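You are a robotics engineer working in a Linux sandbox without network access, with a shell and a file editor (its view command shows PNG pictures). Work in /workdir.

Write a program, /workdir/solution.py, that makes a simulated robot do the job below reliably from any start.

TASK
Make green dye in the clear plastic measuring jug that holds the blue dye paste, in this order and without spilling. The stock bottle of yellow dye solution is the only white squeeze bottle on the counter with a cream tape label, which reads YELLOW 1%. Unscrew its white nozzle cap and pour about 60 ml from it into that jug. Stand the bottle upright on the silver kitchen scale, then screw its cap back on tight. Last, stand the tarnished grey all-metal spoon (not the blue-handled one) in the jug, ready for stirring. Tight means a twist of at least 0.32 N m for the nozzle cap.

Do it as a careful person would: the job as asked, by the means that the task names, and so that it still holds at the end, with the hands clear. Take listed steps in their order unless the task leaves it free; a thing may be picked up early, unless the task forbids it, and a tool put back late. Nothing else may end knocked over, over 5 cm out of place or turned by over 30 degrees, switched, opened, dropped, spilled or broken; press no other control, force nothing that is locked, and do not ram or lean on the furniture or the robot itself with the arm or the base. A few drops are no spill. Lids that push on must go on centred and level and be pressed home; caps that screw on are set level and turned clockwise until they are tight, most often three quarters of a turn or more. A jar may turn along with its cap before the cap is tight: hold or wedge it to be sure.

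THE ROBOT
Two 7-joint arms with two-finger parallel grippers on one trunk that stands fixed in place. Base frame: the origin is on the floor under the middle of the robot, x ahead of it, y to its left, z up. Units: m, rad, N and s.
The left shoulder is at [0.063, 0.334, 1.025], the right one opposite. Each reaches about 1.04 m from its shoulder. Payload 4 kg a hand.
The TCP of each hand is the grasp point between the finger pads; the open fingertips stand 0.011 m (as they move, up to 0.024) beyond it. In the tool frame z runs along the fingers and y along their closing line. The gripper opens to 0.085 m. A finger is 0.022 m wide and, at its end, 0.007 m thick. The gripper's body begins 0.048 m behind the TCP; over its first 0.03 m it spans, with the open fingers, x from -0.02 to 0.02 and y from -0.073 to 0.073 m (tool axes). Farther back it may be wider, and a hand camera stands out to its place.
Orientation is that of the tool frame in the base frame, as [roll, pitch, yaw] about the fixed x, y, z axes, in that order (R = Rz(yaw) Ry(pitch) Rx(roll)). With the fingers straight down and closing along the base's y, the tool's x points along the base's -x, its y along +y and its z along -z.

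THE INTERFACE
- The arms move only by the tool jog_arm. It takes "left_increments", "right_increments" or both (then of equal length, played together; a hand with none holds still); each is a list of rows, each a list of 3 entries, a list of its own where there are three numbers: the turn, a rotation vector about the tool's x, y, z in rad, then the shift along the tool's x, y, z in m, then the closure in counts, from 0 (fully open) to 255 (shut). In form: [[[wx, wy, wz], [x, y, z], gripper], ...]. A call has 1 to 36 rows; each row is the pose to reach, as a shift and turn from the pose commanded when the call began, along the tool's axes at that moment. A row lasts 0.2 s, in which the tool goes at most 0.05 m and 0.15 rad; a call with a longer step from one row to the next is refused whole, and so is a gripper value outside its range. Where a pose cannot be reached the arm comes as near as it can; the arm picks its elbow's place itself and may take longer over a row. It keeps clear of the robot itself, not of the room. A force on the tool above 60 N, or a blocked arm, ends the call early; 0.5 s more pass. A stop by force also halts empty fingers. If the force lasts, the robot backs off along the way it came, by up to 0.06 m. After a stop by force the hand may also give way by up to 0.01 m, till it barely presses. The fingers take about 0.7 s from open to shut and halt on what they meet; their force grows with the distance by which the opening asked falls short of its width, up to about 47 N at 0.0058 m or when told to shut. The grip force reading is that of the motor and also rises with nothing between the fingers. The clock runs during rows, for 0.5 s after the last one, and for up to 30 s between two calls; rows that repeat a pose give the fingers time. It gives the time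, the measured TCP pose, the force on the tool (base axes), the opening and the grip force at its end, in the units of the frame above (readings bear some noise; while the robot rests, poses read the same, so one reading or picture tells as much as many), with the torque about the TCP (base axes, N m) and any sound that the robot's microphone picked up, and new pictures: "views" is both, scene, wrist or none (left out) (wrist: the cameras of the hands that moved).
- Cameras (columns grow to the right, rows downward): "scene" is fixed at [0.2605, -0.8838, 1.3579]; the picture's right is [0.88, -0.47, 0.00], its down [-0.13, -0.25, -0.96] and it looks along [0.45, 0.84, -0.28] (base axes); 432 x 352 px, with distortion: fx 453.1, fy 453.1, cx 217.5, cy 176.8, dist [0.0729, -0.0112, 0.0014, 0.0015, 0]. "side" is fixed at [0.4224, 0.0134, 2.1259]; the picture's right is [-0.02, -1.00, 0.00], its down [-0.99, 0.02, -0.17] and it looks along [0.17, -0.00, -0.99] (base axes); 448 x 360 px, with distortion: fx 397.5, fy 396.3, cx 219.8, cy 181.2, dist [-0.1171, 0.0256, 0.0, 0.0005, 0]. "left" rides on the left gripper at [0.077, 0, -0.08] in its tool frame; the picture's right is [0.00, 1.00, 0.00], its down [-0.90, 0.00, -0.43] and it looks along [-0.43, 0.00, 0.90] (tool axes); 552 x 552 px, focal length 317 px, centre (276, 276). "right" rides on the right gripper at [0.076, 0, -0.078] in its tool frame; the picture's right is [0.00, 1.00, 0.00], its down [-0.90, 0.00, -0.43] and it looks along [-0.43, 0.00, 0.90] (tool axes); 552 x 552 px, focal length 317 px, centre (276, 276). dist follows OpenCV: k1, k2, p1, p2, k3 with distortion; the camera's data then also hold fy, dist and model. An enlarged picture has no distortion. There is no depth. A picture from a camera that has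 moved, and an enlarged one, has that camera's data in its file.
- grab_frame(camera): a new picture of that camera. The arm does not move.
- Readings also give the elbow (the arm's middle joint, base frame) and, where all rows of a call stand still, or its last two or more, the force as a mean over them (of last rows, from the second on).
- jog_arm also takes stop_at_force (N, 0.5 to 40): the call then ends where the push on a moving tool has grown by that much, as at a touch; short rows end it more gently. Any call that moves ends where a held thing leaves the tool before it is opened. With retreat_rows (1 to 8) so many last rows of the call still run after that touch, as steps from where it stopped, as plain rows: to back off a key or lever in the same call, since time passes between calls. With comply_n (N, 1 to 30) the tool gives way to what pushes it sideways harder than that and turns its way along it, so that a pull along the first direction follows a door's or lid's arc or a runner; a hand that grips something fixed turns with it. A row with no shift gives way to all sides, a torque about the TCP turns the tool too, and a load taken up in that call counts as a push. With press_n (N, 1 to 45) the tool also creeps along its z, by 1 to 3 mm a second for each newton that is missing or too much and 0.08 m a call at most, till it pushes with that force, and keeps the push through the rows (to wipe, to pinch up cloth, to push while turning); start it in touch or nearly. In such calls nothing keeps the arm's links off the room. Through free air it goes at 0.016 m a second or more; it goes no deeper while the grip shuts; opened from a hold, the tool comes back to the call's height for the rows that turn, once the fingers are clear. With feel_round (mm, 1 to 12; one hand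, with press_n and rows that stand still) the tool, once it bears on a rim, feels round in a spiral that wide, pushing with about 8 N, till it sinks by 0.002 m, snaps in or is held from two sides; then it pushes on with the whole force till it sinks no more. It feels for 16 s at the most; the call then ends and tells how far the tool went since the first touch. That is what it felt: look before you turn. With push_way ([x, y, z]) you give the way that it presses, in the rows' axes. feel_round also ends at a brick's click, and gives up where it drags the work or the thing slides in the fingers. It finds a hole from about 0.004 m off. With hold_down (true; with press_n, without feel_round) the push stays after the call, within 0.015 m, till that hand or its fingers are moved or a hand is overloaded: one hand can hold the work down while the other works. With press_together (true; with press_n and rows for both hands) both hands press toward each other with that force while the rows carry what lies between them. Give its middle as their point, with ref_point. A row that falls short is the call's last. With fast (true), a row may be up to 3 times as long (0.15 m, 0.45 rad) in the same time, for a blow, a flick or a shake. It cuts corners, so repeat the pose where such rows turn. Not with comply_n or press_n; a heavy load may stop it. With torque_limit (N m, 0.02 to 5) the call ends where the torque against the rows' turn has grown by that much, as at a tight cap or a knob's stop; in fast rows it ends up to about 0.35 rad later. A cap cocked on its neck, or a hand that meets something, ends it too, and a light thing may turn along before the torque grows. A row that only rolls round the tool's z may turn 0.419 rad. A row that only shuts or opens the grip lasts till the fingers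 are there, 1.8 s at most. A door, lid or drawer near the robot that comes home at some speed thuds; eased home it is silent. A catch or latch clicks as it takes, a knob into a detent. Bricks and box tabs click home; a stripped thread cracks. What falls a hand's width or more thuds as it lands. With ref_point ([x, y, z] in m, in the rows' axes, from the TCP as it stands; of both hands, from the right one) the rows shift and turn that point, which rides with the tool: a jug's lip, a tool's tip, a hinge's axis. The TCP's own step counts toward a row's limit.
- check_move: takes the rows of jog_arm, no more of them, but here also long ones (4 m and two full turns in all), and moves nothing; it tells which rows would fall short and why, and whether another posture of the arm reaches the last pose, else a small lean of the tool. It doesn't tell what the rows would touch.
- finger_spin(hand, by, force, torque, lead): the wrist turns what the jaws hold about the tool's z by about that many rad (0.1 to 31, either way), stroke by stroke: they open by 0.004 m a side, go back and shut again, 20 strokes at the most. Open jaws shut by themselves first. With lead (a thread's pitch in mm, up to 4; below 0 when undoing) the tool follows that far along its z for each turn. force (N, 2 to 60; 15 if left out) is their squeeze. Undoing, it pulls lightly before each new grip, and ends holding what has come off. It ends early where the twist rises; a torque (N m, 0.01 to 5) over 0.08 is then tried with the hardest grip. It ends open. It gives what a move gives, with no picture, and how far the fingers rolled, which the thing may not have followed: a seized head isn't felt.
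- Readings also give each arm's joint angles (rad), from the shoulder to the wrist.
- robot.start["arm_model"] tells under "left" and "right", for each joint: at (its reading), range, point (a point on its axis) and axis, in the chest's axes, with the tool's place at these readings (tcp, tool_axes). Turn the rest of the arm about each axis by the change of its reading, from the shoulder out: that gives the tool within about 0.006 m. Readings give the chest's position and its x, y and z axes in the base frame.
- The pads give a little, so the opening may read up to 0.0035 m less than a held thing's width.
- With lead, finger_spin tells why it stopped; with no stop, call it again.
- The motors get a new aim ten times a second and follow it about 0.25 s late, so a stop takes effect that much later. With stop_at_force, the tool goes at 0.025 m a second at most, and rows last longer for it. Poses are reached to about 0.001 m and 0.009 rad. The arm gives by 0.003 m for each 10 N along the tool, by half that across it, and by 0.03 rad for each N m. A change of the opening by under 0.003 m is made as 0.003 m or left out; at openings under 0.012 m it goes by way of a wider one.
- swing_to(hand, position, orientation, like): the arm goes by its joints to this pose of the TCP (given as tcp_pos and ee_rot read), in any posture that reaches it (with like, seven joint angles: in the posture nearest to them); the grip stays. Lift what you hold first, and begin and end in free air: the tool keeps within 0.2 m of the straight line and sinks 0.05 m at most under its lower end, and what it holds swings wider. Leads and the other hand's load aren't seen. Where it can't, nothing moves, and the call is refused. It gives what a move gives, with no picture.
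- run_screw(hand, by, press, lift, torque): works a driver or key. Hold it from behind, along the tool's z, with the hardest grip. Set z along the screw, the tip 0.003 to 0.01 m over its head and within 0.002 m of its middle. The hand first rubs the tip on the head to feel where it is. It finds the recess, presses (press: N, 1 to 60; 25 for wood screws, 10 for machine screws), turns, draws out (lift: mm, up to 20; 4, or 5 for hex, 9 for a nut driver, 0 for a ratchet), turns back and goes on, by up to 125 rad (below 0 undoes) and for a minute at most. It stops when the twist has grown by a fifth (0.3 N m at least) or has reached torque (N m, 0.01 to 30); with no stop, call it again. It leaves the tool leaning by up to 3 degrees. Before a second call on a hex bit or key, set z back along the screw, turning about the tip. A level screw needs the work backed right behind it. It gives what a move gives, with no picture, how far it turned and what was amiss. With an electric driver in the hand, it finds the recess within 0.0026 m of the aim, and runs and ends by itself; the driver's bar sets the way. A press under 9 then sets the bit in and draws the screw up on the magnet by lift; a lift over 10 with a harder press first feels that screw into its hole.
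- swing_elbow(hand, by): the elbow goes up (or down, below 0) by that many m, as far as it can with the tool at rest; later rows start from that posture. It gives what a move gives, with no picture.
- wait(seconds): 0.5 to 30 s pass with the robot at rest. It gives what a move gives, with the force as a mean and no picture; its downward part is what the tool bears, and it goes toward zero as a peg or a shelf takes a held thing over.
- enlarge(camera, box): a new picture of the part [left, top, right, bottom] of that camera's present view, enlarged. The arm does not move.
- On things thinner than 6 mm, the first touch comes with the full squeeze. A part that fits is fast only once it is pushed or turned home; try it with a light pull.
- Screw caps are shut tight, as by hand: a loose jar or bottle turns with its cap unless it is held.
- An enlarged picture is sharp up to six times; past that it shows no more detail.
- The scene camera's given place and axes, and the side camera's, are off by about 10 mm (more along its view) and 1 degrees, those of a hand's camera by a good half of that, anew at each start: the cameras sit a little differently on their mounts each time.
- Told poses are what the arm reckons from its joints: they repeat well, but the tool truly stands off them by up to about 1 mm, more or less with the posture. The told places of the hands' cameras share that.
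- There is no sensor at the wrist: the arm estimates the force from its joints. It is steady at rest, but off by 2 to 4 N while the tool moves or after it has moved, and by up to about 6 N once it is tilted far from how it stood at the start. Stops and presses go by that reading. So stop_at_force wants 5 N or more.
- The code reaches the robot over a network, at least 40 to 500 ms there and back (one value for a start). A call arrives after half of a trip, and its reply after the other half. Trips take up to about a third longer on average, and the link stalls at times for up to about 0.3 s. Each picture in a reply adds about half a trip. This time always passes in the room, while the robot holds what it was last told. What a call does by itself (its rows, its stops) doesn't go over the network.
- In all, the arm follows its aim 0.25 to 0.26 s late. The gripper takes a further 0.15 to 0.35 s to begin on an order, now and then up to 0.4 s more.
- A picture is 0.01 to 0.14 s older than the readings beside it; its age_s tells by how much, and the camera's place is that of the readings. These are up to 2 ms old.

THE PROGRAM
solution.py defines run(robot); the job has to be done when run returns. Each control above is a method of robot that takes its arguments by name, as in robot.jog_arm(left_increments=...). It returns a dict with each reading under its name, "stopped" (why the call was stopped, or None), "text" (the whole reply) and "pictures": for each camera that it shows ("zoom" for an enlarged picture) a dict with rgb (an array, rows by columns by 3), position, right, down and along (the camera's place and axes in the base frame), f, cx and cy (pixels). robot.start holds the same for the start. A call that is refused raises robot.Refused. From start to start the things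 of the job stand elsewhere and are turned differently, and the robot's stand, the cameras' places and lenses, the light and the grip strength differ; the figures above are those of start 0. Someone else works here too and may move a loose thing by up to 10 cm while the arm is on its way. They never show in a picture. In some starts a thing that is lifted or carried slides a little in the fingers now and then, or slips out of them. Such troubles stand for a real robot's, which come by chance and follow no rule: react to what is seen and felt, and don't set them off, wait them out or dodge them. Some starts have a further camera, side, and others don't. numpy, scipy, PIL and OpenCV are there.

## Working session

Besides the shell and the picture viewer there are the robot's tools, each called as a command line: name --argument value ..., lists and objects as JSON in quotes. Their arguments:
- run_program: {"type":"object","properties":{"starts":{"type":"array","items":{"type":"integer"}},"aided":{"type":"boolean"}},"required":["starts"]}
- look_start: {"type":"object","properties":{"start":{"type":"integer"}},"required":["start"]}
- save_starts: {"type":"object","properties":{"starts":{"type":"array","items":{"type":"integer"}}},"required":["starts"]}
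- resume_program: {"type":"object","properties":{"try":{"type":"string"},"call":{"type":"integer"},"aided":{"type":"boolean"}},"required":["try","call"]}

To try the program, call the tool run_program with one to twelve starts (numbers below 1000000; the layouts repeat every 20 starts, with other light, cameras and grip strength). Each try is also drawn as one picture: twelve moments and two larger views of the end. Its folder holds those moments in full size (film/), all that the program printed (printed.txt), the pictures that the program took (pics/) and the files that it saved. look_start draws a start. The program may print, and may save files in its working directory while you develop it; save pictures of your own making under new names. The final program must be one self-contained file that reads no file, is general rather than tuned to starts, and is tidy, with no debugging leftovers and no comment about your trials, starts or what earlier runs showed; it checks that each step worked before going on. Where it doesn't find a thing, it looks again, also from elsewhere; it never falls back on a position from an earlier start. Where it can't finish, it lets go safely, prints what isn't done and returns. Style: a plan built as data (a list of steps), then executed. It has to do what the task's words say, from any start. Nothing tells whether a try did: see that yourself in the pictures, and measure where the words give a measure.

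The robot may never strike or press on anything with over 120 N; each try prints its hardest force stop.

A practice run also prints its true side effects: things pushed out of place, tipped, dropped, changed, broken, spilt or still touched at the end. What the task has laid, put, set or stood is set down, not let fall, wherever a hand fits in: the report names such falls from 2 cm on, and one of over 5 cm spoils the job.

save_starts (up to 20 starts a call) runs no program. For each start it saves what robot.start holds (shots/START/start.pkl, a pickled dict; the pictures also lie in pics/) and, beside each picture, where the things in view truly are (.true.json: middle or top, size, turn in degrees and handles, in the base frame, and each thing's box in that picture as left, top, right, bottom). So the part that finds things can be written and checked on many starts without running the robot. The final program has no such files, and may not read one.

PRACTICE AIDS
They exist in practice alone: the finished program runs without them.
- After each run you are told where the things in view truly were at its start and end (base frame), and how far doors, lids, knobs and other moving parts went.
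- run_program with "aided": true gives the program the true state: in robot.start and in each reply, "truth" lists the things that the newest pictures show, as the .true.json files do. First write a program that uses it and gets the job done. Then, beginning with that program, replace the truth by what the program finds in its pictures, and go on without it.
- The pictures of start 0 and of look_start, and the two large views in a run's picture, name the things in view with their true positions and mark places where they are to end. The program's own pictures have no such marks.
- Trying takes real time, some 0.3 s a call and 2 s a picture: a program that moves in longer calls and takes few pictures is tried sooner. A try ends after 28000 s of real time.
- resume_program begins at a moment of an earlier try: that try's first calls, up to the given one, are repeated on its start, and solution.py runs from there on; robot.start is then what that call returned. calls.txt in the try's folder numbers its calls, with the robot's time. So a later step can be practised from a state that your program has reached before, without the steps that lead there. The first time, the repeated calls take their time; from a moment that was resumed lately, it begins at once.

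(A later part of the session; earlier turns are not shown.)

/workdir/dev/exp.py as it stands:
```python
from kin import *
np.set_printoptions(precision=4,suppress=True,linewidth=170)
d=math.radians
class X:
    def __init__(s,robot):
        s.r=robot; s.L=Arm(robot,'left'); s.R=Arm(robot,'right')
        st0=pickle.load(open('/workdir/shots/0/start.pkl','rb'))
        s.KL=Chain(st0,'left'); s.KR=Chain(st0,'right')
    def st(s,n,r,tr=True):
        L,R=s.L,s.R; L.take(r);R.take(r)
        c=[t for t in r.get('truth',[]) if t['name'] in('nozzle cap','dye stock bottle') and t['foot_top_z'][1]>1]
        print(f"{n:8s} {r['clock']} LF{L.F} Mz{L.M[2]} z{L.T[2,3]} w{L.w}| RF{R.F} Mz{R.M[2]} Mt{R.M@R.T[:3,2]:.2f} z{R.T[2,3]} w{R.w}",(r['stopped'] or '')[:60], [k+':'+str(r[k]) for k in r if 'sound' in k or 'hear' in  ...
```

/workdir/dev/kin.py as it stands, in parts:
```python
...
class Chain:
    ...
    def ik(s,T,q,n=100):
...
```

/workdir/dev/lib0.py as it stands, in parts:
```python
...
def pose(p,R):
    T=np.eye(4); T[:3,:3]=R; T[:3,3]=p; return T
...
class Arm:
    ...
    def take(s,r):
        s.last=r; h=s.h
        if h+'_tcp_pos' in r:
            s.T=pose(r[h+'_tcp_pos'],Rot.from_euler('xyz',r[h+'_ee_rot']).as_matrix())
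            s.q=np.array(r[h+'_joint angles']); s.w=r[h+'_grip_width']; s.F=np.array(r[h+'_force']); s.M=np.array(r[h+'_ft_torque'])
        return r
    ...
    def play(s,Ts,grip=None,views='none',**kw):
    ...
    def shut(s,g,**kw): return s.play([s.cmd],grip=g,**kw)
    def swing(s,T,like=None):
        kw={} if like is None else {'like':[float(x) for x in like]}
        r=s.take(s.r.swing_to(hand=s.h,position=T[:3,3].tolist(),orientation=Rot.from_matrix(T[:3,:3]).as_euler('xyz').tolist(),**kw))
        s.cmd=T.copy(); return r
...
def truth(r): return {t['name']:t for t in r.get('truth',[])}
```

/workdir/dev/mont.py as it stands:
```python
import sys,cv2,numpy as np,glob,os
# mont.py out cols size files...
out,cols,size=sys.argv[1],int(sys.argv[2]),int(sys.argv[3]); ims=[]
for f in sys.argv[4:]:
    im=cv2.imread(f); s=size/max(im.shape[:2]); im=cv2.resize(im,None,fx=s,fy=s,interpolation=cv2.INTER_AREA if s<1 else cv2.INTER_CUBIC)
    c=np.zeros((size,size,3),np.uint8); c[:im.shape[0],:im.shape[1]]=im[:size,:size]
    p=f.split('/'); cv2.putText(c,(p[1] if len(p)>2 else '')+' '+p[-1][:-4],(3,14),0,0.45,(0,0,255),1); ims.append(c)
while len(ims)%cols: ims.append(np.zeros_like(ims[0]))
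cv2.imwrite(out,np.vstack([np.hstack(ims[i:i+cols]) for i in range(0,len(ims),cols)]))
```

```bash
cd /workdir; cut -c1-250 runs/007_start0/printed.txt | sed -e 's/LF\[[^]]*\]//' -e 's/ w0.0504//' | head -42
```

```text
turn     223.4  Mz-0.19 z1.0036 w0.05| RF[-0.6  1.7  0.2] Mz-0.06 Mt-0.07 z1.0973 w0.0384   ([0.734, -0.35, 0.999], -49.0, 0) ([0.735, -0.351, 1.089], 128.0, 0)
    Lz -0.19 Rz -0.07 Rtool -0.06 sd [0.01 0.01 0.02 0.01 0.02 0.01] az err 33.02 Laz -40.26
turn     230.8  Mz-0.16 z1.0036 w0.05| RF[-1.2  1.6  0. ] Mz-0.21 Mt-0.00 z1.0971 w0.0384   ([0.734, -0.35, 0.999], -49.0, 0) ([0.735, -0.351, 1.089], 118.0, 0)
    Lz -0.13 Rz -0.22 Rtool 0.01 sd [0.02 0.01 0.01 0.   0.01 0.01] az err 32.82 Laz -40.14
turn     238.0  Mz-0.02 z1.0036 w0.05| RF[-0.3  2.2  0.5] Mz-0.17 Mt0.15 z1.0971 w0.0384   ([0.734, -0.35, 0.999], -49.0, 0) ([0.735, -0.351, 1.089], 109.0, 0)
    Lz -0.01 Rz -0.19 Rtool 0.16 sd [0.03 0.05 0.01 0.02 0.01 0.01] az err 33.03 Laz -40.25
turn     245.4  Mz0.0 z1.0036 w0.05| RF[-0.2  2.   0.8] Mz-0.08 Mt-0.13 z1.0969 w0.0384   ([0.734, -0.35, 0.999], -49.0, 0) ([0.735, -0.351, 1.089], 98.0, 0)
    Lz 0.01 Rz -0.10 Rtool -0.12 sd [0.04 0.04 0.01 0.04 0.04 0.01] az err 32.83 Laz -40.31
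turn     252.8  Mz0.03 z1.0036 w0.05| RF[ 0.8  1.5 -1.9] Mz-0.25 Mt0.00 z1.0968 w0.0384   ([0.734, -0.35, 0.999], -49.0, 0) ([0.735, -0.351, 1.088], 88.0, 0)
    Lz 0.03 Rz -0.26 Rtool 0.01 sd [0.01 0.01 0.01 0.01 0.01 0.01] az err 32.58 Laz -40.31
turn     260.1  Mz-0.05 z1.0036 w0.05| RF[ 1.7  1.8 -1.4] Mz-0.12 Mt-0.07 z1.0967 w0.0384   ([0.735, -0.35, 0.999], -49.0, 0) ([0.735, -0.351, 1.088], 78.0, 1)
    Lz 0.05 Rz -0.09 Rtool -0.21 sd [0.01 0.01 0.   0.02 0.01 0.01] az err 33.18 Laz -40.19
turn     267.6  Mz0.11 z1.0036 w0.05| RF[ 0.4  0.4 -0.6] Mz-0.22 Mt-0.03 z1.0968 w0.0384   ([0.734, -0.35, 0.999], -49.0, 0) ([0.734, -0.351, 1.088], 68.0, 0)
    Lz 0.11 Rz -0.24 Rtool -0.03 sd [0.   0.   0.01 0.01 0.03 0.01] az err 33.04 Laz -40.30
turn     274.8  Mz0.03 z1.0036 w0.05| RF[-0.1 -0.8 -1. ] Mz-0.19 Mt-0.08 z1.0967 w0.0384   ([0.734, -0.35, 0.999], -49.0, 0) ([0.735, -0.35, 1.088], 58.0, 0)
    Lz 0.02 Rz -0.21 Rtool -0.06 sd [0.   0.01 0.02 0.02 0.01 0.  ] az err 33.07 Laz -40.30
turn     282.5  Mz0.01 z1.0036 w0.05| RF[ 1.  -0.1 -1.8] Mz-0.37 Mt0.10 z1.0963 w0.0384   ([0.734, -0.35, 0.999], -49.0, 1) ([0.735, -0.35, 1.088], 48.0, 1)
    Lz 0.01 Rz -0.37 Rtool 0.14 sd [0.   0.01 0.02 0.02 0.02 0.01] az err 32.82 Laz -40.31
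shut     295.3  Mz-0.07 z1.0033 w0.05| RF[1.  2.8 0.4] Mz-0.09 Mt0.06 z1.0963 w0.0372   ([0.734, -0.351, 0.999], -49.0, 0) ([0.734, -0.351, 1.088], 48.0, 0)
turn     296.5  Mz-0.11 z1.0033 w0.05| RF[ 2.6  1.4 -1.7] Mz0.1 Mt-0.02 z1.0962 w0.0372   ([0.734, -0.35, 0.999], -49.0, 0) ([0.735, -0.351, 1.088], 39.0, 0)
    Lz -0.10 Rz 0.01 Rtool 0.08 sd [0.01 0.01 0.   0.01 0.01 0.01] az err 33.03 Laz -40.25
turn     303.9  Mz-0.14 z1.0033 w0.05| RF[ 1.6  2.4 -0.9] Mz0.0 Mt0.03 z1.096 w0.0372   ([0.734, -0.351, 0.999], -49.0, 0) ([0.734, -0.351, 1.088], 29.0, 0)
    Lz -0.16 Rz -0.02 Rtool 0.05 sd [0.01 0.01 0.02 0.   0.01 0.  ] az err 32.78 Laz -40.36
turn     311.1  Mz-0.27 z1.0032 w0.05| RF[ 0.2  2.  -2.3] Mz-0.3 Mt0.24 z1.0959 w0.0372   ([0.734, -0.35, 0.999], -49.0, 0) ([0.734, -0.351, 1.088], 18.0, 0)
    Lz -0.26 Rz -0.31 Rtool 0.24 sd [0.01 0.01 0.03 0.02 0.02 0.01] az err 32.35 Laz -40.31
turn     318.4  Mz-0.4 z1.0033 w0.05| RF[ 1.2  0.9 -2.1] Mz-0.09 Mt0.01 z1.0958 w0.0372   ([0.734, -0.351, 0.999], -49.0, 0) ([0.734, -0.351, 1.088], 9.0, 0)
    Lz -0.40 Rz -0.12 Rtool -0.01 sd [0.05 0.04 0.01 0.04 0.09 0.01] az err 32.73 Laz -40.30
turn     325.8  Mz-0.16 z1.0032 w0.05| RF[ 3.3  1.8 -1.1] Mz-0.16 Mt0.02 z1.0958 w0.0372   ([0.734, -0.35, 0.999], -49.0, 0) ([0.734, -0.35, 1.087], -1.0, 0)
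    Lz -0.13 Rz -0.15 Rtool 0.00 sd [0.01 0.02 0.01 0.01 0.01 0.02] az err 32.64 Laz -40.31
turn     333.1  Mz-0.06 z1.0033 w0.05| RF[3.  2.1 0.7] Mz-0.25 Mt0.10 z1.0958 w0.0372   ([0.734, -0.351, 0.999], -49.0, 0) ([0.734, -0.351, 1.087], -11.0, 0)
    Lz -0.01 Rz -0.20 Rtool -0.03 sd [0.01 0.01 0.01 0.01 0.01 0.01] az err 33.17 Laz -40.30
turn     340.4  Mz0.09 z1.0032 w0.05| RF[3.7 0.5 1. ] Mz-0.41 Mt0.24 z1.0954 w0.0372   ([0.734, -0.35, 0.999], -49.0, 0) ([0.734, -0.35, 1.087], -22.0, 0)
    Lz 0.11 Rz -0.39 Rtool 0.25 sd [0.07 0.06 0.01 0.06 0.07 0.09] az err 32.37 Laz -40.14
turn     347.6  Mz-0.08 z1.0033 w0.05| RF[ 3.2 -2.2  0.3] Mz0.15 Mt-0.24 z1.0954 w0.0372   ([0.734, -0.35, 0.999], -49.0, 0) ([0.733, -0.351, 1.087], -31.0, 1)
    Lz -0.08 Rz 0.15 Rtool -0.25 sd [0.   0.01 0.01 0.01 0.01 0.  ] az err 33.36 Laz -40.25
turn     354.8  Mz-0.08 z1.0033 w0.05| RF[ 4.6 -0.7 -0.5] Mz-0.38 Mt0.02 z1.0954 w0.0372   ([0.734, -0.35, 0.999], -49.0, 0) ([0.733, -0.35, 1.087], -42.0, 1)
    Lz -0.01 Rz -0.50 Rtool 0.19 sd [0.01 0.01 0.01 0.   0.01 0.01] az err 32.94 Laz -40.36
shut     367.9  Mz-0.36 z1.0032 w0.05| RF[-0.4  1.  -1.2] Mz-0.21 Mt0.17 z1.0955 w0.0384   ([0.734, -0.35, 0.999], -49.0, 0) ([0.734, -0.351, 1.087], -42.0, 0)
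```

View /workdir/m.png

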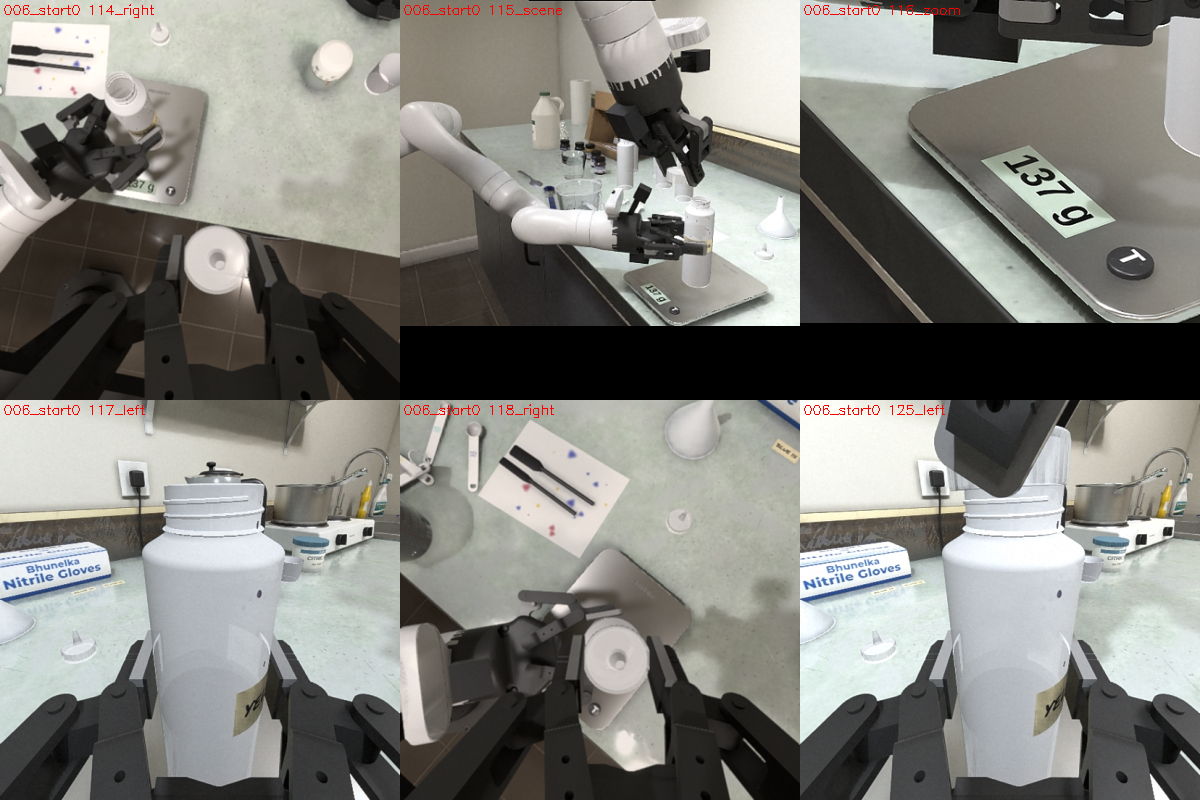

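```bash
cd /workdir; tail -1 runs/007_start0/calls.txt; cat > solution.py <<'EOF'
import sys; sys.path.insert(0,'/workdir/dev')
from exp import *
def run(robot):
    x=X(robot); L,R,KL,KR,st=x.L,x.R,x.KL,x.KR,x.st
    L.grip=R.grip=255
    st('start',robot.start)
    T0=R.T.copy(); G=T0[:3,3]+T0[:3,2]*0.0123
    def cap(a): 
        Q=rv([0,0,a]); return pose(G+Q@(T0[:3,3]-G)+UP*0.0037*a/6.28,Q@T0[:3,:3])
    a=0
    for i in range(24):
        a-=d(4)
        r=R.play([cap(a+d(2)),cap(a),cap(a)]); R.take(r); L.take(r)
        c=[t['yaw'] for t in r.get('truth',[]) if t['name'] in('nozzle cap','dye stock bottle') and t['foot_top_z'][1]>1]
        e=Rot.from_matrix(R.T[:3,:3]@cap(a)[:3,:3].T).as_rotvec()
        print(round(math.degrees(a)),c,'Lz %.2f Rz %.2f Rtool %.2f'%(L.M[2],R.M[2],R.M@R.T[:3,2]),'err z %.2f tool %.2f'%(math.degrees(e[2]),math.degrees(e@R.T[:3,2])), 'Laz %.2f'%math.degrees(math.atan2(L.T[1,2],L.T[0,2])),R.F,R.w,[l for l in r['text'].split('\n') if not l.startswith(('left','right','chest','clock'))] or '')
EOF
```

```text
228 367.9 s jog_arm
```

resume_program --try "007_start0" --call 228 --aided true

```text
start 0: the program ran to its end; ended at 400 s after 24 calls; force stops 0; side effects: stock yellow is still touched; stock yellow/cap is still touched; picture: runs/008_start0/film.png
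truly, at the start (base frame, m): dye stock bottle middle [0.744, -0.221, 0.981], turned -11.0 degrees; plastic measuring jug middle [0.665, -0.011, 0.956], turned -149.0 degrees; kitchen scale pan top [0.748, -0.35, 0.918], turned -90.0 degrees; tarnished spoon middle [0.665, 0.417, 0.904], turned -87.0 degrees; mixing jug top [0.65, -0.02, 0.904], turned -149.0 degrees; ringed tablespoon measure middle [0.698, 0.044, 0.905], turned 166.0 degrees; blue-handled spoon middle [0.662, 0.205, 0.906], turned 73.0 degrees
truly, at the end (base frame, m): dye stock bottle middle [0.732, -0.349, 0.999], turned -59.0 degrees; plastic measuring jug middle [0.665, -0.011, 0.956], turned -149.0 degrees; kitchen scale pan top [0.748, -0.35, 0.918], turned -90.0 degrees; tarnished spoon middle [0.665, 0.417, 0.904], turned -87.0 degrees; mixing jug top [0.65, -0.02, 0.904], turned -149.0 degrees; nozzle cap middle [0.732, -0.349, 1.086], turned -121.0 degrees; kitchen scale middle [0.73, -0.35, 0.909], turned -90.0 degrees; kitchen scale tare button middle [0.644, -0.405, 0.919], slid to -0.0 (shut 0.0, open 0.002); nozzle cap middle [0.94, -0.325, 0.917], turned -90.0 degrees; narrow powder spatula middle [0.841, -0.12, 0.904], turned -87.0 degrees; paper towel middle [0.857, -0.14, 0.9], its own corners [[0.769, -0.056, 0.9], [0.796, -0.245, 0.9], [0.945, -0.223, 0.9], [0.918, -0.035, 0.9]], 100% lying open; wide powder spatula middle [0.868, -0.126, 0.904], turned -85.0 degrees; dial middle [0.915, -0.64, 0.948], turned to 0.0 degrees (shut 0.0, open 355.0); kitchen timer middle [0.915, -0.64, 0.917], turned -80.0 degrees; funnel middle [1.07, -0.25, 0.944], turned -90.0 degrees; half-teaspoon measure middle [0.811, -0.013, 0.902], turned 40.0 degrees
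truly, parts that move: kitchen scale tare button slides from 0 (shut) to 2 (open) mm: -0 at the start, -0 to -0 on the way, -0 at the end; dial turns from 0 (shut) to 355 (open) degrees: 0 at the start, 0 to 0 on the way, 0 at the end
err z -0.15 tool 0.06 Laz -40.20 [0.7 0.4 0.8] 0.0384 
-8 [-49.0, -50.0] Lz -0.07 Rz -0.07 Rtool 0.11 err z 0.01 tool -0.08 Laz -40.20 [ 1.1  0.5 -0.2] 0.0384 
-12 [-49.0, -53.0] Lz -0.05 Rz 0.16 Rtool -0.10 err z 0.11 tool -0.17 Laz -40.26 [ 3.6 -0.3  0. ] 0.0384 
-16 [-49.0, -58.0] Lz -0.04 Rz 0.09 Rtool -0.02 err z -0.27 tool 0.19 Laz -40.31 [ 1.4  0.  -0.6] 0.0384 
-20 [-49.0, -61.0] Lz -0.06 Rz 0.00 Rtool 0.01 err z 0.00 tool -0.05 Laz -40.31 [ 0.7 -0.9  0.2] 0.0384 
-24 [-49.0, -65.0] Lz 0.01 Rz 0.11 Rtool -0.09 err z -0.04 tool -0.04 Laz -40.31 [ 0.7 -0.2 -0.4] 0.0384 
-28 [-49.0, -69.0] Lz 0.00 Rz -0.02 Rtool 0.04 err z 0.07 tool -0.13 Laz -40.20 [ 0.6  1.  -1.8] 0.0384 
-32 [-49.0, -73.0] Lz 0.00 Rz -0.10 Rtool -0.01 err z 0.00 tool -0.07 Laz -40.31 [ 0.8  1.8 -1.2] 0.0384 
-36 [-49.0, -77.0] Lz 0.00 Rz 0.08 Rtool -0.01 err z 0.16 tool -0.16 Laz -40.20 [ 0.9  0.7 -1.7] 0.0384 
-40 [-49.0, -81.0] Lz -0.05 Rz -0.11 Rtool -0.04 err z 0.04 tool -0.06 Laz -40.37 [-0.7  1.7 -2.3] 0.0384 
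-44 [-50.0, -85.0] Lz -0.30 Rz 0.13 Rtool -0.10 err z 0.14 tool -0.15 Laz -40.30 [ 1.3 -0.9 -2.5] 0.0384 
-48 [-50.0, -89.0] Lz -0.22 Rz 0.20 Rtool -0.09 err z 0.47 tool -0.38 Laz -40.60 [ 2.2 -1.3 -2.3] 0.0384 
-52 [-50.0, -93.0] Lz -0.33 Rz 0.16 Rtool -0.29 err z 0.23 tool -0.23 Laz -40.66 [-0.1  0.8 -1. ] 0.0384 
-56 [-50.0, -97.0] Lz -0.68 Rz 0.13 Rtool -0.19 err z 0.51 tool -0.41 Laz -40.77 [ 1.3  0.5 -1. ] 0.0384 
-60 [-50.0, -101.0] Lz -0.62 Rz 0.35 Rtool -0.37 err z 0.73 tool -0.60 Laz -40.89 [ 1.4  0.  -1.4] 0.0384 
-64 [-53.0, -105.0] Lz -0.41 Rz 0.31 Rtool -0.29 err z 0.29 tool -0.15 Laz -40.66 [ 0.5  0.1 -1.3] 0.0384 
-68 [-55.0, -108.0] Lz -0.52 Rz 0.35 Rtool -0.29 err z 1.05 tool -0.84 Laz -41.06 [-0.4  1.1  0.6] 0.0384 
-72 [-55.0, -112.0] Lz -0.63 Rz 0.34 Rtool -0.44 err z 0.92 tool -0.68 Laz -41.12 [-0.5  0.1 -0.2] 0.0384 
-76 [-55.0, -116.0] Lz -0.62 Rz 0.40 Rtool -0.66 err z 0.94 tool -0.67 Laz -41.17 [-0.5  1.  -0.4] 0.0384 
-80 [-56.0, -118.0] Lz -0.72 Rz 0.60 Rtool -0.68 err z 1.16 tool -0.86 Laz -41.69 [ 0.8 -0.2 -1.3] 0.0379 
-84 [-57.0, -118.0] Lz -0.70 Rz 0.58 Rtool -0.60 err z 0.98 tool -0.75 Laz -41.52 [ 1.8  0.1 -0.9] 0.0379 
-88 [-57.0, -119.0] Lz -1.07 Rz 0.74 Rtool -0.83 err z 1.25 tool -0.94 Laz -41.80 [ 2.3  1.  -0.3] 0.0377 
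-92 [-58.0, -120.0] Lz -1.13 Rz 0.75 Rtool -0.76 err z 1.70 tool -1.32 Laz -42.15 [ 1.9 -1.2 -1.3] 0.0372 
-96 [-59.0, -121.0] Lz -1.64 Rz 1.21 Rtool -1.08 err z 2.01 tool -1.61 Laz -42.49 [ 3.1 -2.4 -1.9] 0.0377
```

```bash
cd /workdir; cut -c1-250 runs/008_start0/printed.txt | head -8
```

```text
start    367.9 LF[1.8 0.3 2.2] Mz-0.36 z1.0035 w0.05| RF[-0.4  1.  -1.2] Mz-0.21 Mt0.18 z1.0953 w0.0384   ([0.734, -0.35, 0.999], -49.0, 0) ([0.734, -0.351, 1.087], -42.0, 0)
-4 [-49.0, -46.0] Lz -0.07 Rz -0.01 Rtool -0.00 err z -0.15 tool 0.06 Laz -40.20 [0.7 0.4 0.8] 0.0384 
-8 [-49.0, -50.0] Lz -0.07 Rz -0.07 Rtool 0.11 err z 0.01 tool -0.08 Laz -40.20 [ 1.1  0.5 -0.2] 0.0384 
-12 [-49.0, -53.0] Lz -0.05 Rz 0.16 Rtool -0.10 err z 0.11 tool -0.17 Laz -40.26 [ 3.6 -0.3  0. ] 0.0384 
-16 [-49.0, -58.0] Lz -0.04 Rz 0.09 Rtool -0.02 err z -0.27 tool 0.19 Laz -40.31 [ 1.4  0.  -0.6] 0.0384 
-20 [-49.0, -61.0] Lz -0.06 Rz 0.00 Rtool 0.01 err z 0.00 tool -0.05 Laz -40.31 [ 0.7 -0.9  0.2] 0.0384 
-24 [-49.0, -65.0] Lz 0.01 Rz 0.11 Rtool -0.09 err z -0.04 tool -0.04 Laz -40.31 [ 0.7 -0.2 -0.4] 0.0384 
-28 [-49.0, -69.0] Lz 0.00 Rz -0.02 Rtool 0.04 err z 0.07 tool -0.13 Laz -40.20 [ 0.6  1.  -1.8] 0.0384 
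```

resume_program --try "008_start0" --call 252 --aided true

```text
start 0: the program ran to its end; ended at 434 s after 24 calls; force stops 0; side effects: stock yellow is still touched; stock yellow/cap is still touched; picture: runs/009_start0/film.png
truly, at the start (base frame, m): dye stock bottle middle [0.744, -0.221, 0.981], turned -11.0 degrees; plastic measuring jug middle [0.665, -0.011, 0.956], turned -149.0 degrees; kitchen scale pan top [0.748, -0.35, 0.918], turned -90.0 degrees; tarnished spoon middle [0.665, 0.417, 0.904], turned -87.0 degrees; mixing jug top [0.65, -0.02, 0.904], turned -149.0 degrees; ringed tablespoon measure middle [0.698, 0.044, 0.905], turned 166.0 degrees; blue-handled spoon middle [0.662, 0.205, 0.906], turned 73.0 degrees
truly, at the end (base frame, m): dye stock bottle middle [0.723, -0.349, 1.0], turned -126.0 degrees; plastic measuring jug middle [0.665, -0.011, 0.956], turned -149.0 degrees; kitchen scale pan top [0.748, -0.35, 0.918], turned -90.0 degrees; tarnished spoon middle [0.665, 0.417, 0.904], turned -87.0 degrees; mixing jug top [0.65, -0.02, 0.904], turned -149.0 degrees; nozzle cap middle [0.717, -0.348, 1.087], turned 172.0 degrees; kitchen scale middle [0.73, -0.35, 0.909], turned -90.0 degrees; kitchen scale tare button middle [0.644, -0.405, 0.919], slid to -0.0 (shut 0.0, open 0.002); nozzle cap middle [0.94, -0.325, 0.917], turned -90.0 degrees; narrow powder spatula middle [0.841, -0.12, 0.904], turned -87.0 degrees; paper towel middle [0.857, -0.14, 0.9], its own corners [[0.769, -0.056, 0.9], [0.796, -0.245, 0.9], [0.945, -0.223, 0.9], [0.918, -0.035, 0.9]], 100% lying open; wide powder spatula middle [0.868, -0.126, 0.904], turned -85.0 degrees; dial middle [0.915, -0.64, 0.948], turned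 to 0.0 degrees (shut 0.0, open 355.0); kitchen timer middle [0.915, -0.64, 0.917], turned -80.0 degrees; funnel middle [1.07, -0.25, 0.944], turned -90.0 degrees; half-teaspoon measure middle [0.811, -0.013, 0.902], turned 40.0 degrees
truly, parts that move: kitchen scale tare button slides from 0 (shut) to 2 (open) mm: -0 at the start, -0 to -0 on the way, -0 at the end; dial turns from 0 (shut) to 355 (open) degrees: 0 at the start, 0 to 0 on the way, 0 at the end
Laz -42.43 [-0.2  0.2 -2.1] 0.0377 
-8 [-66.0, -128.0] Lz -1.38 Rz 0.93 Rtool -0.93 err z -0.25 tool 0.27 Laz -42.15 [-0.4  2.1 -1.3] 0.0377 
-12 [-70.0, -132.0] Lz -1.19 Rz 0.71 Rtool -0.83 err z -0.38 tool 0.42 Laz -41.80 [-1.1  1.9 -1.5] 0.0377 
-16 [-74.0, -136.0] Lz -0.79 Rz 0.66 Rtool -0.73 err z -0.56 tool 0.63 Laz -41.63 [-0.8  1.6 -0.4] 0.0377 
-20 [-79.0, -140.0] Lz -0.54 Rz 0.40 Rtool -0.51 err z -0.86 tool 0.84 Laz -41.23 [-1.3  2.7 -1.5] 0.0377 
-24 [-84.0, -145.0] Lz -0.52 Rz 0.15 Rtool -0.29 err z -1.55 tool 1.40 Laz -40.76 [-0.7  2.8 -0.7] 0.0377 
-28 [-86.0, -148.0] Lz -0.93 Rz 0.56 Rtool -0.58 err z -0.36 tool 0.31 Laz -41.62 [-2.1  1.6 -0.5] 0.0377 
-32 [-89.0, -151.0] Lz -1.13 Rz 1.04 Rtool -1.02 err z 0.34 tool -0.42 Laz -42.32 [-2.2  1.2 -1.8] 0.0377 
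-36 [-93.0, -154.0] Lz -1.43 Rz 1.08 Rtool -1.09 err z 0.28 tool -0.37 Laz -42.42 [-2.8  2.7 -2.2] 0.0377 
-40 [-97.0, -159.0] Lz -1.27 Rz 0.97 Rtool -1.03 err z 0.01 tool -0.26 Laz -42.20 [-2.3  0.9 -1.9] 0.0377 
-44 [-102.0, -163.0] Lz -1.12 Rz 0.80 Rtool -0.72 err z -0.57 tool 0.25 Laz -41.80 [-4.1  0.2 -2. ] 0.0377 
-48 [-106.0, -168.0] Lz -0.71 Rz 0.55 Rtool -0.54 err z -0.93 tool 0.61 Laz -41.52 [-4.9  1.  -1.7] 0.0377 
-52 [-110.0, -172.0] Lz -0.49 Rz 0.57 Rtool -0.63 err z -0.91 tool 0.62 Laz -40.99 [-3.1  3.7 -1. ] 0.0377 
-56 [-115.0, -176.0] Lz -0.64 Rz 0.13 Rtool -0.29 err z -1.12 tool 0.92 Laz -41.00 [-2.4  2.8 -0.6] 0.0377 
-60 [-115.0, -177.0] Lz -0.76 Rz 0.31 Rtool -0.53 err z 2.30 tool -1.84 Laz -41.22 [-1.5  2.5  0.9] 0.0377 
-64 [-116.0, -178.0] Lz -1.16 Rz 0.64 Rtool -0.78 err z 5.05 tool -4.02 Laz -41.91 [0.8 2.5 2. ] 0.0377 
-68 [-117.0, -179.0] Lz -1.19 Rz 1.01 Rtool -1.05 err z 7.47 tool -5.89 Laz -42.31 [1.6 3.3 3. ] 0.0377 
-72 [-118.0, 180.0] Lz -1.40 Rz 1.18 Rtool -1.18 err z 10.10 tool -7.87 Laz -42.60 [2.2 3.1 6.4] 0.0377 
-76 [-120.0, 178.0] Lz -1.24 Rz 1.20 Rtool -1.16 err z 11.73 tool -8.80 Laz -42.65 [6.  5.9 8.1] 0.0379 
-80 [-121.0, 177.0] Lz -1.50 Rz 1.26 Rtool -1.21 err z 13.98 tool -10.48 Laz -42.77 [5.5 5.3 9.5] 0.0379 
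-84 [-123.0, 175.0] Lz -1.26 Rz 0.88 Rtool -0.89 err z 16.46 tool -12.35 Laz -42.48 [ 7.4  5.7 10.4] 0.0379 
-88 [-124.0, 174.0] Lz -1.24 Rz 1.00 Rtool -0.93 err z 19.54 tool -14.88 Laz -42.54 [ 7.4  5.8 12.7] 0.0379 
-92 [-125.0, 173.0] Lz -1.20 Rz 0.84 Rtool -0.86 err z 22.53 tool -17.36 Laz -42.37 [ 8.8  5.7 14.1] 0.0379 
-96 [-126.0, 172.0] Lz -1.22 Rz 0.92 Rtool -0.88 err z 25.64 tool -19.83 Laz -42.37 [ 9.3  5.  14.4] 0.0379
```

```bash
cd /workdir
cut -c1-200 runs/009_start0/printed.txt | head -12
```

```text
start    400.0 LF[0.1 3.8 0.6] Mz-1.64 z1.0035 w0.0489| RF[ 3.1 -2.4 -1.9] Mz1.21 Mt-1.08 z1.0953 w0.0377   ([0.732, -0.349, 0.999], -59.0, 0) ([0.732, -0.349, 1.086], -121.0, 0)
-4 [-62.0, -124.0] Lz -1.40 Rz 1.26 Rtool -1.10 err z 0.19 tool -0.19 Laz -42.43 [-0.2  0.2 -2.1] 0.0377 
-8 [-66.0, -128.0] Lz -1.38 Rz 0.93 Rtool -0.93 err z -0.25 tool 0.27 Laz -42.15 [-0.4  2.1 -1.3] 0.0377 
-12 [-70.0, -132.0] Lz -1.19 Rz 0.71 Rtool -0.83 err z -0.38 tool 0.42 Laz -41.80 [-1.1  1.9 -1.5] 0.0377 
-16 [-74.0, -136.0] Lz -0.79 Rz 0.66 Rtool -0.73 err z -0.56 tool 0.63 Laz -41.63 [-0.8  1.6 -0.4] 0.0377 
-20 [-79.0, -140.0] Lz -0.54 Rz 0.40 Rtool -0.51 err z -0.86 tool 0.84 Laz -41.23 [-1.3  2.7 -1.5] 0.0377 
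-24 [-84.0, -145.0] Lz -0.52 Rz 0.15 Rtool -0.29 err z -1.55 tool 1.40 Laz -40.76 [-0.7  2.8 -0.7] 0.0377 
-28 [-86.0, -148.0] Lz -0.93 Rz 0.56 Rtool -0.58 err z -0.36 tool 0.31 Laz -41.62 [-2.1  1.6 -0.5] 0.0377 
-32 [-89.0, -151.0] Lz -1.13 Rz 1.04 Rtool -1.02 err z 0.34 tool -0.42 Laz -42.32 [-2.2  1.2 -1.8] 0.0377 
-36 [-93.0, -154.0] Lz -1.43 Rz 1.08 Rtool -1.09 err z 0.28 tool -0.37 Laz -42.42 [-2.8  2.7 -2.2] 0.0377 
-40 [-97.0, -159.0] Lz -1.27 Rz 0.97 Rtool -1.03 err z 0.01 tool -0.26 Laz -42.20 [-2.3  0.9 -1.9] 0.0377 
-44 [-102.0, -163.0] Lz -1.12 Rz 0.80 Rtool -0.72 err z -0.57 tool 0.25 Laz -41.80 [-4.1  0.2 -2. ] 0.0377 
```

```bash
cd /workdir
cat > solution.py <<'EOF'
import sys; sys.path.insert(0,'/workdir/dev')
from exp import *
def proj(c,p):
    v=np.asarray(p)-c['position']; z=v@c['along']; return np.array([c['cx']+c['f']*(v@c['right'])/z,c['cy']+c['f']*(v@c['down'])/z])
def run(robot):
    x=X(robot); L,R,KL,KR,st=x.L,x.R,x.KL,x.KR,x.st
    tr=truth(robot.start); s=tr['tarnished spoon']; c=np.array(s['centre']); c[2]=0.9; y=d(s['yaw']); u=np.array([math.cos(y),math.sin(y),0])
    j=np.array(tr['mixing jug']['top']); j[2]=0.9
    def sp(n,r):
        t=truth(r).get('tarnished spoon'); print(n,r['stopped'],L.F,L.w,r['left_finger_force'],L.T[:3,3],L.q,t and (t['centre'],t['yaw'],t['tilt'],t['foot_top_z']))
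    B=aim(0,d(64.5)); T=pose(c+UP*0.25-B@[0.077,0,-0.08]+[-0.04,0,0],B); q,e=KL.ik(T,[0,0.3,0,1.5,0,1,0]); L.swing(T,q); L.pic()
    B=aim(0,d(0)); T=pose(c+[-0.12,0,-0.02],B)
    L.go(pose(c+[-0.2,0,0.15],B),T,views='wrist'); robot.enlarge(camera='left',box=[100,150,450,350])
    L.go(pose(c+[-0.2,0,0.15],B))
    B=aim(y,d(70)); g=c-u*0.074
    T=pose(g+UP*0.10,B); q,e=KL.ik(T,[0,0.3,0,1.5,0,1,0]); print(q,e); L.swing(T,q)
    sp('pre',L.shut(150,views='wrist'))
    G=lambda h: pose(g+UP*h-B[:,2]*0.0245,B)
    sp('down',L.go(G(0.02),views='wrist'))
    sp('down',L.go(G(0.0055),v=0.005,views='both'))
    sp('shut',L.shut(255,views='both'))
    sp('lift',L.go(G(0.05),v=0.01,views='both'))
    sp('lift',L.go(G(0.25),views='wrist'))
EOF
```

```text
(no output)
```

run_program --starts '[0]' --aided true

```text
start 0: the program ran to its end; ended at 29 s after 12 calls; force stops 0; side effects: none; picture: runs/010_start0/film.png
truly, at the start (base frame, m): dye stock bottle middle [0.744, -0.221, 0.981], turned -11.0 degrees; plastic measuring jug middle [0.665, -0.011, 0.956], turned -149.0 degrees; kitchen scale pan top [0.748, -0.35, 0.918], turned -90.0 degrees; tarnished spoon middle [0.665, 0.417, 0.904], turned -87.0 degrees; mixing jug top [0.65, -0.02, 0.904], turned -149.0 degrees; ringed tablespoon measure middle [0.698, 0.044, 0.905], turned 166.0 degrees; blue-handled spoon middle [0.662, 0.205, 0.906], turned 73.0 degrees
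truly, at the end (base frame, m): dye stock bottle middle [0.744, -0.221, 0.981], turned -11.0 degrees; plastic measuring jug middle [0.665, -0.011, 0.956], turned -149.0 degrees; kitchen scale pan top [0.748, -0.35, 0.918], turned -90.0 degrees; tarnished spoon middle [0.665, 0.417, 0.904], turned -87.0 degrees; mixing jug top [0.65, -0.02, 0.904], turned -149.0 degrees; glass measuring cup middle [0.794, 0.362, 0.943], turned -50.0 degrees; dye jar lid middle [0.894, 0.64, 0.951], turned -45.0 degrees; dye jar lid middle [0.926, 0.427, 0.951], turned -26.0 degrees; dye jar lid middle [0.929, 0.575, 0.951], turned -57.0 degrees; dye jar lid middle [0.902, 0.35, 0.951], turned -34.0 degrees; dye jar middle [0.894, 0.64, 0.927], turned -45.0 degrees; dye jar middle [0.926, 0.427, 0.927], turned -26.0 degrees; dye jar lid middle [0.951, 0.529, 0.951], turned -49.0 degrees; dye jar middle [0.929, 0.575, 0.927], turned -57.0 degrees; dye jar middle [0.902, 0.35, 0.927], turned -34.0 degrees; dye jar middle [0.951, 0.529, 0.927], turned -49.0 degrees
[-0.5043  0.955  -0.3182  0.5755 -0.0801  1.7245  1.8139] 1.8463780899739192e-06
pre None [-0.7  2.4  0.7] 0.0356 0.1 [0.6607 0.4912 0.9998] [-0.504  0.955 -0.314  0.576 -0.084  1.724  1.815] ([0.665, 0.417, 0.904], -87.0, 0, [0.9, 0.909])
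down None [0.8 0.7 1.7] 0.0356 0.0 [0.66   0.4997 0.9434] [-0.532  0.977 -0.314  0.716 -0.077  1.576  1.862] ([0.665, 0.417, 0.904], -87.0, 0, [0.9, 0.909])
down None [0.9 0.7 0.4] 0.0356 0.1 [0.6605 0.4996 0.9283] [-0.536  0.984 -0.314  0.75  -0.073  1.536  1.868] ([0.665, 0.417, 0.904], -87.0, 0, [0.9, 0.909])
shut None [0.9 0.5 0.6] 0.0 37.9 [0.6605 0.4994 0.9284] [-0.536  0.983 -0.314  0.75  -0.073  1.536  1.868] ([0.665, 0.417, 0.904], -87.0, 0, [0.9, 0.909])
lift None [-0.3  1.5  0.7] 0.0 37.7 [0.6608 0.4994 0.974 ] [-0.522  0.967 -0.316  0.637 -0.077  1.658  1.841] ([0.665, 0.417, 0.904], -87.0, 0, [0.9, 0.909])
lift None [-0.5  0.1 -0.3] 0.0 37.9 [0.6598 0.4991 1.0673] [-0.468  1.049 -0.485  0.154  0.08   2.04   1.752] ([0.665, 0.417, 0.904], -87.0, 0, [0.9, 0.909])
```

```bash
cd /workdir; P=runs/010_start0/pics; python3 dev/mont.py m.png 3 552 $(ls $P/*.png | grep -v -e 000_ -e scene | head -6); ls $P/*.png | xargs -n1 basename | tr '\n' ' '
```

```text
000_left.png 000_right.png 000_scene.png 000_side.png 003_left.png 004_left.png 005_zoom.png 009_left.png 011_left.png 012_left.png 012_scene.png 013_left.png 013_scene.png 014_left.png 014_scene.png 015_left.png 
```

View /workdir/m.png

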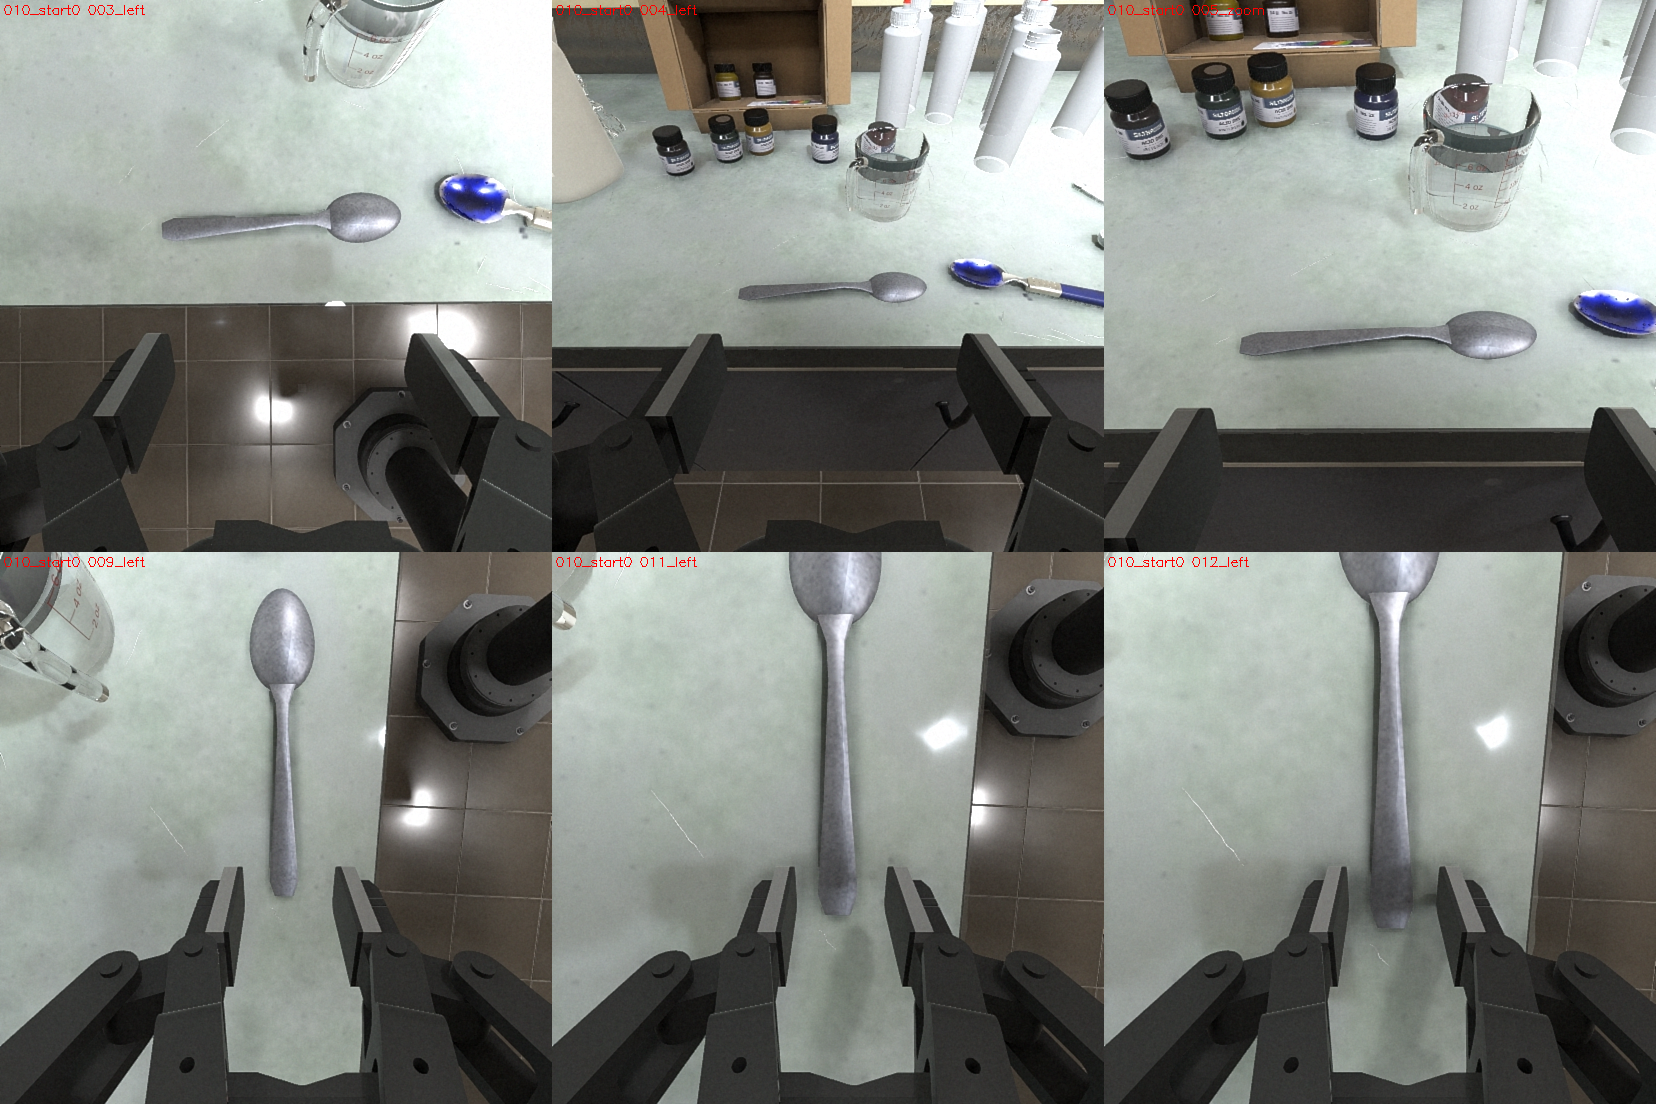

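```bash
cd /workdir; cat > solution.py <<'EOF'
import sys; sys.path.insert(0,'/workdir/dev')
from exp import *
def proj(c,p):
    v=np.asarray(p)-c['position']; z=v@c['along']; return np.array([c['cx']+c['f']*(v@c['right'])/z,c['cy']+c['f']*(v@c['down'])/z])
def run(robot):
    x=X(robot); L,R,KL,KR,st=x.L,x.R,x.KL,x.KR,x.st
    tr=truth(robot.start); s=tr['tarnished spoon']; c=np.array(s['centre']); c[2]=0.9; y=d(s['yaw']); u=np.array([math.cos(y),math.sin(y),0])
    j=np.array(tr['mixing jug']['top']); j[2]=0.9
    def sp(n,r):
        t=truth(r).get('tarnished spoon'); print(n,(r['stopped'] or '')[:40],L.F,L.w,L.T[:3,3],L.q,t and (t['centre'],t['yaw'],t['tilt'],t['foot_top_z']))
    def zoom(cam,p,h):
        k=robot.grab_frame(camera=cam)['pictures'][cam]; p=proj(k,p); robot.enlarge(camera=cam,box=[int(p[0]-h),int(p[1]-h),int(p[0]+h),int(p[1]+h)])
    T=pose([0.45,-0.30,1.15],aim(d(50),d(20))); q,e=KR.ik(T,[0,0.2,0,1.5,0,1,0]); R.swing(T,q)
    B=aim(y+math.pi,d(90)); g=c-u*0.062
    T=pose(g+UP*0.10,B); q,e=KL.ik(T,[0,0.3,0,1.5,0,1,0]); print(q,e); L.swing(T,q)
    sp('pre',L.shut(180,views='wrist'))
    G=lambda h: pose(g+UP*h-B[:,2]*0.0245,B)
    sp('down',L.go(G(0.01),views='wrist'))
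    for h in (0.004,0.002,0.0,-0.002,-0.004):
        sp(f'down{h}',L.go(G(h),v=0.005))
    sp('up',L.go(G(-0.001),v=0.005,views='wrist'))
    sp('shut',L.shut(255,views='wrist'))
    sp('lift',L.go(G(0.05),v=0.01,views='wrist'))
    az=d(-30); A=aim(az,d(33)); w=np.array([math.cos(az),math.sin(az),0]); tip=np.array([-0.156,0,0.021])
    P=lambda r,h: pose(j+w*r+UP*h-A@tip,A)
    sp('back',L.go(pose(g+[-0.08,0,0.2],B)))
    sp('over',L.go(P(-0.02,0.15),views='both'))
    sp('in',L.go(P(-0.02,0.015),v=0.015)); zoom('right',j+UP*0.08,130)
    for h in (0.009,0.006,0.004,0.002): sp(f'in{h}',L.go(P(-0.018,h),v=0.005))
    zoom('right',j+UP*0.08,130)
    sp('open',L.shut(170,views='wrist'))
    zoom('right',j+UP*0.08,130)
    sp('away',L.go(pose(L.cmd[:3,3]-A[:,2]*0.1,A),v=0.02,views='wrist'))
    zoom('right',j+UP*0.08,130)
EOF
```

```text
(no output)
```

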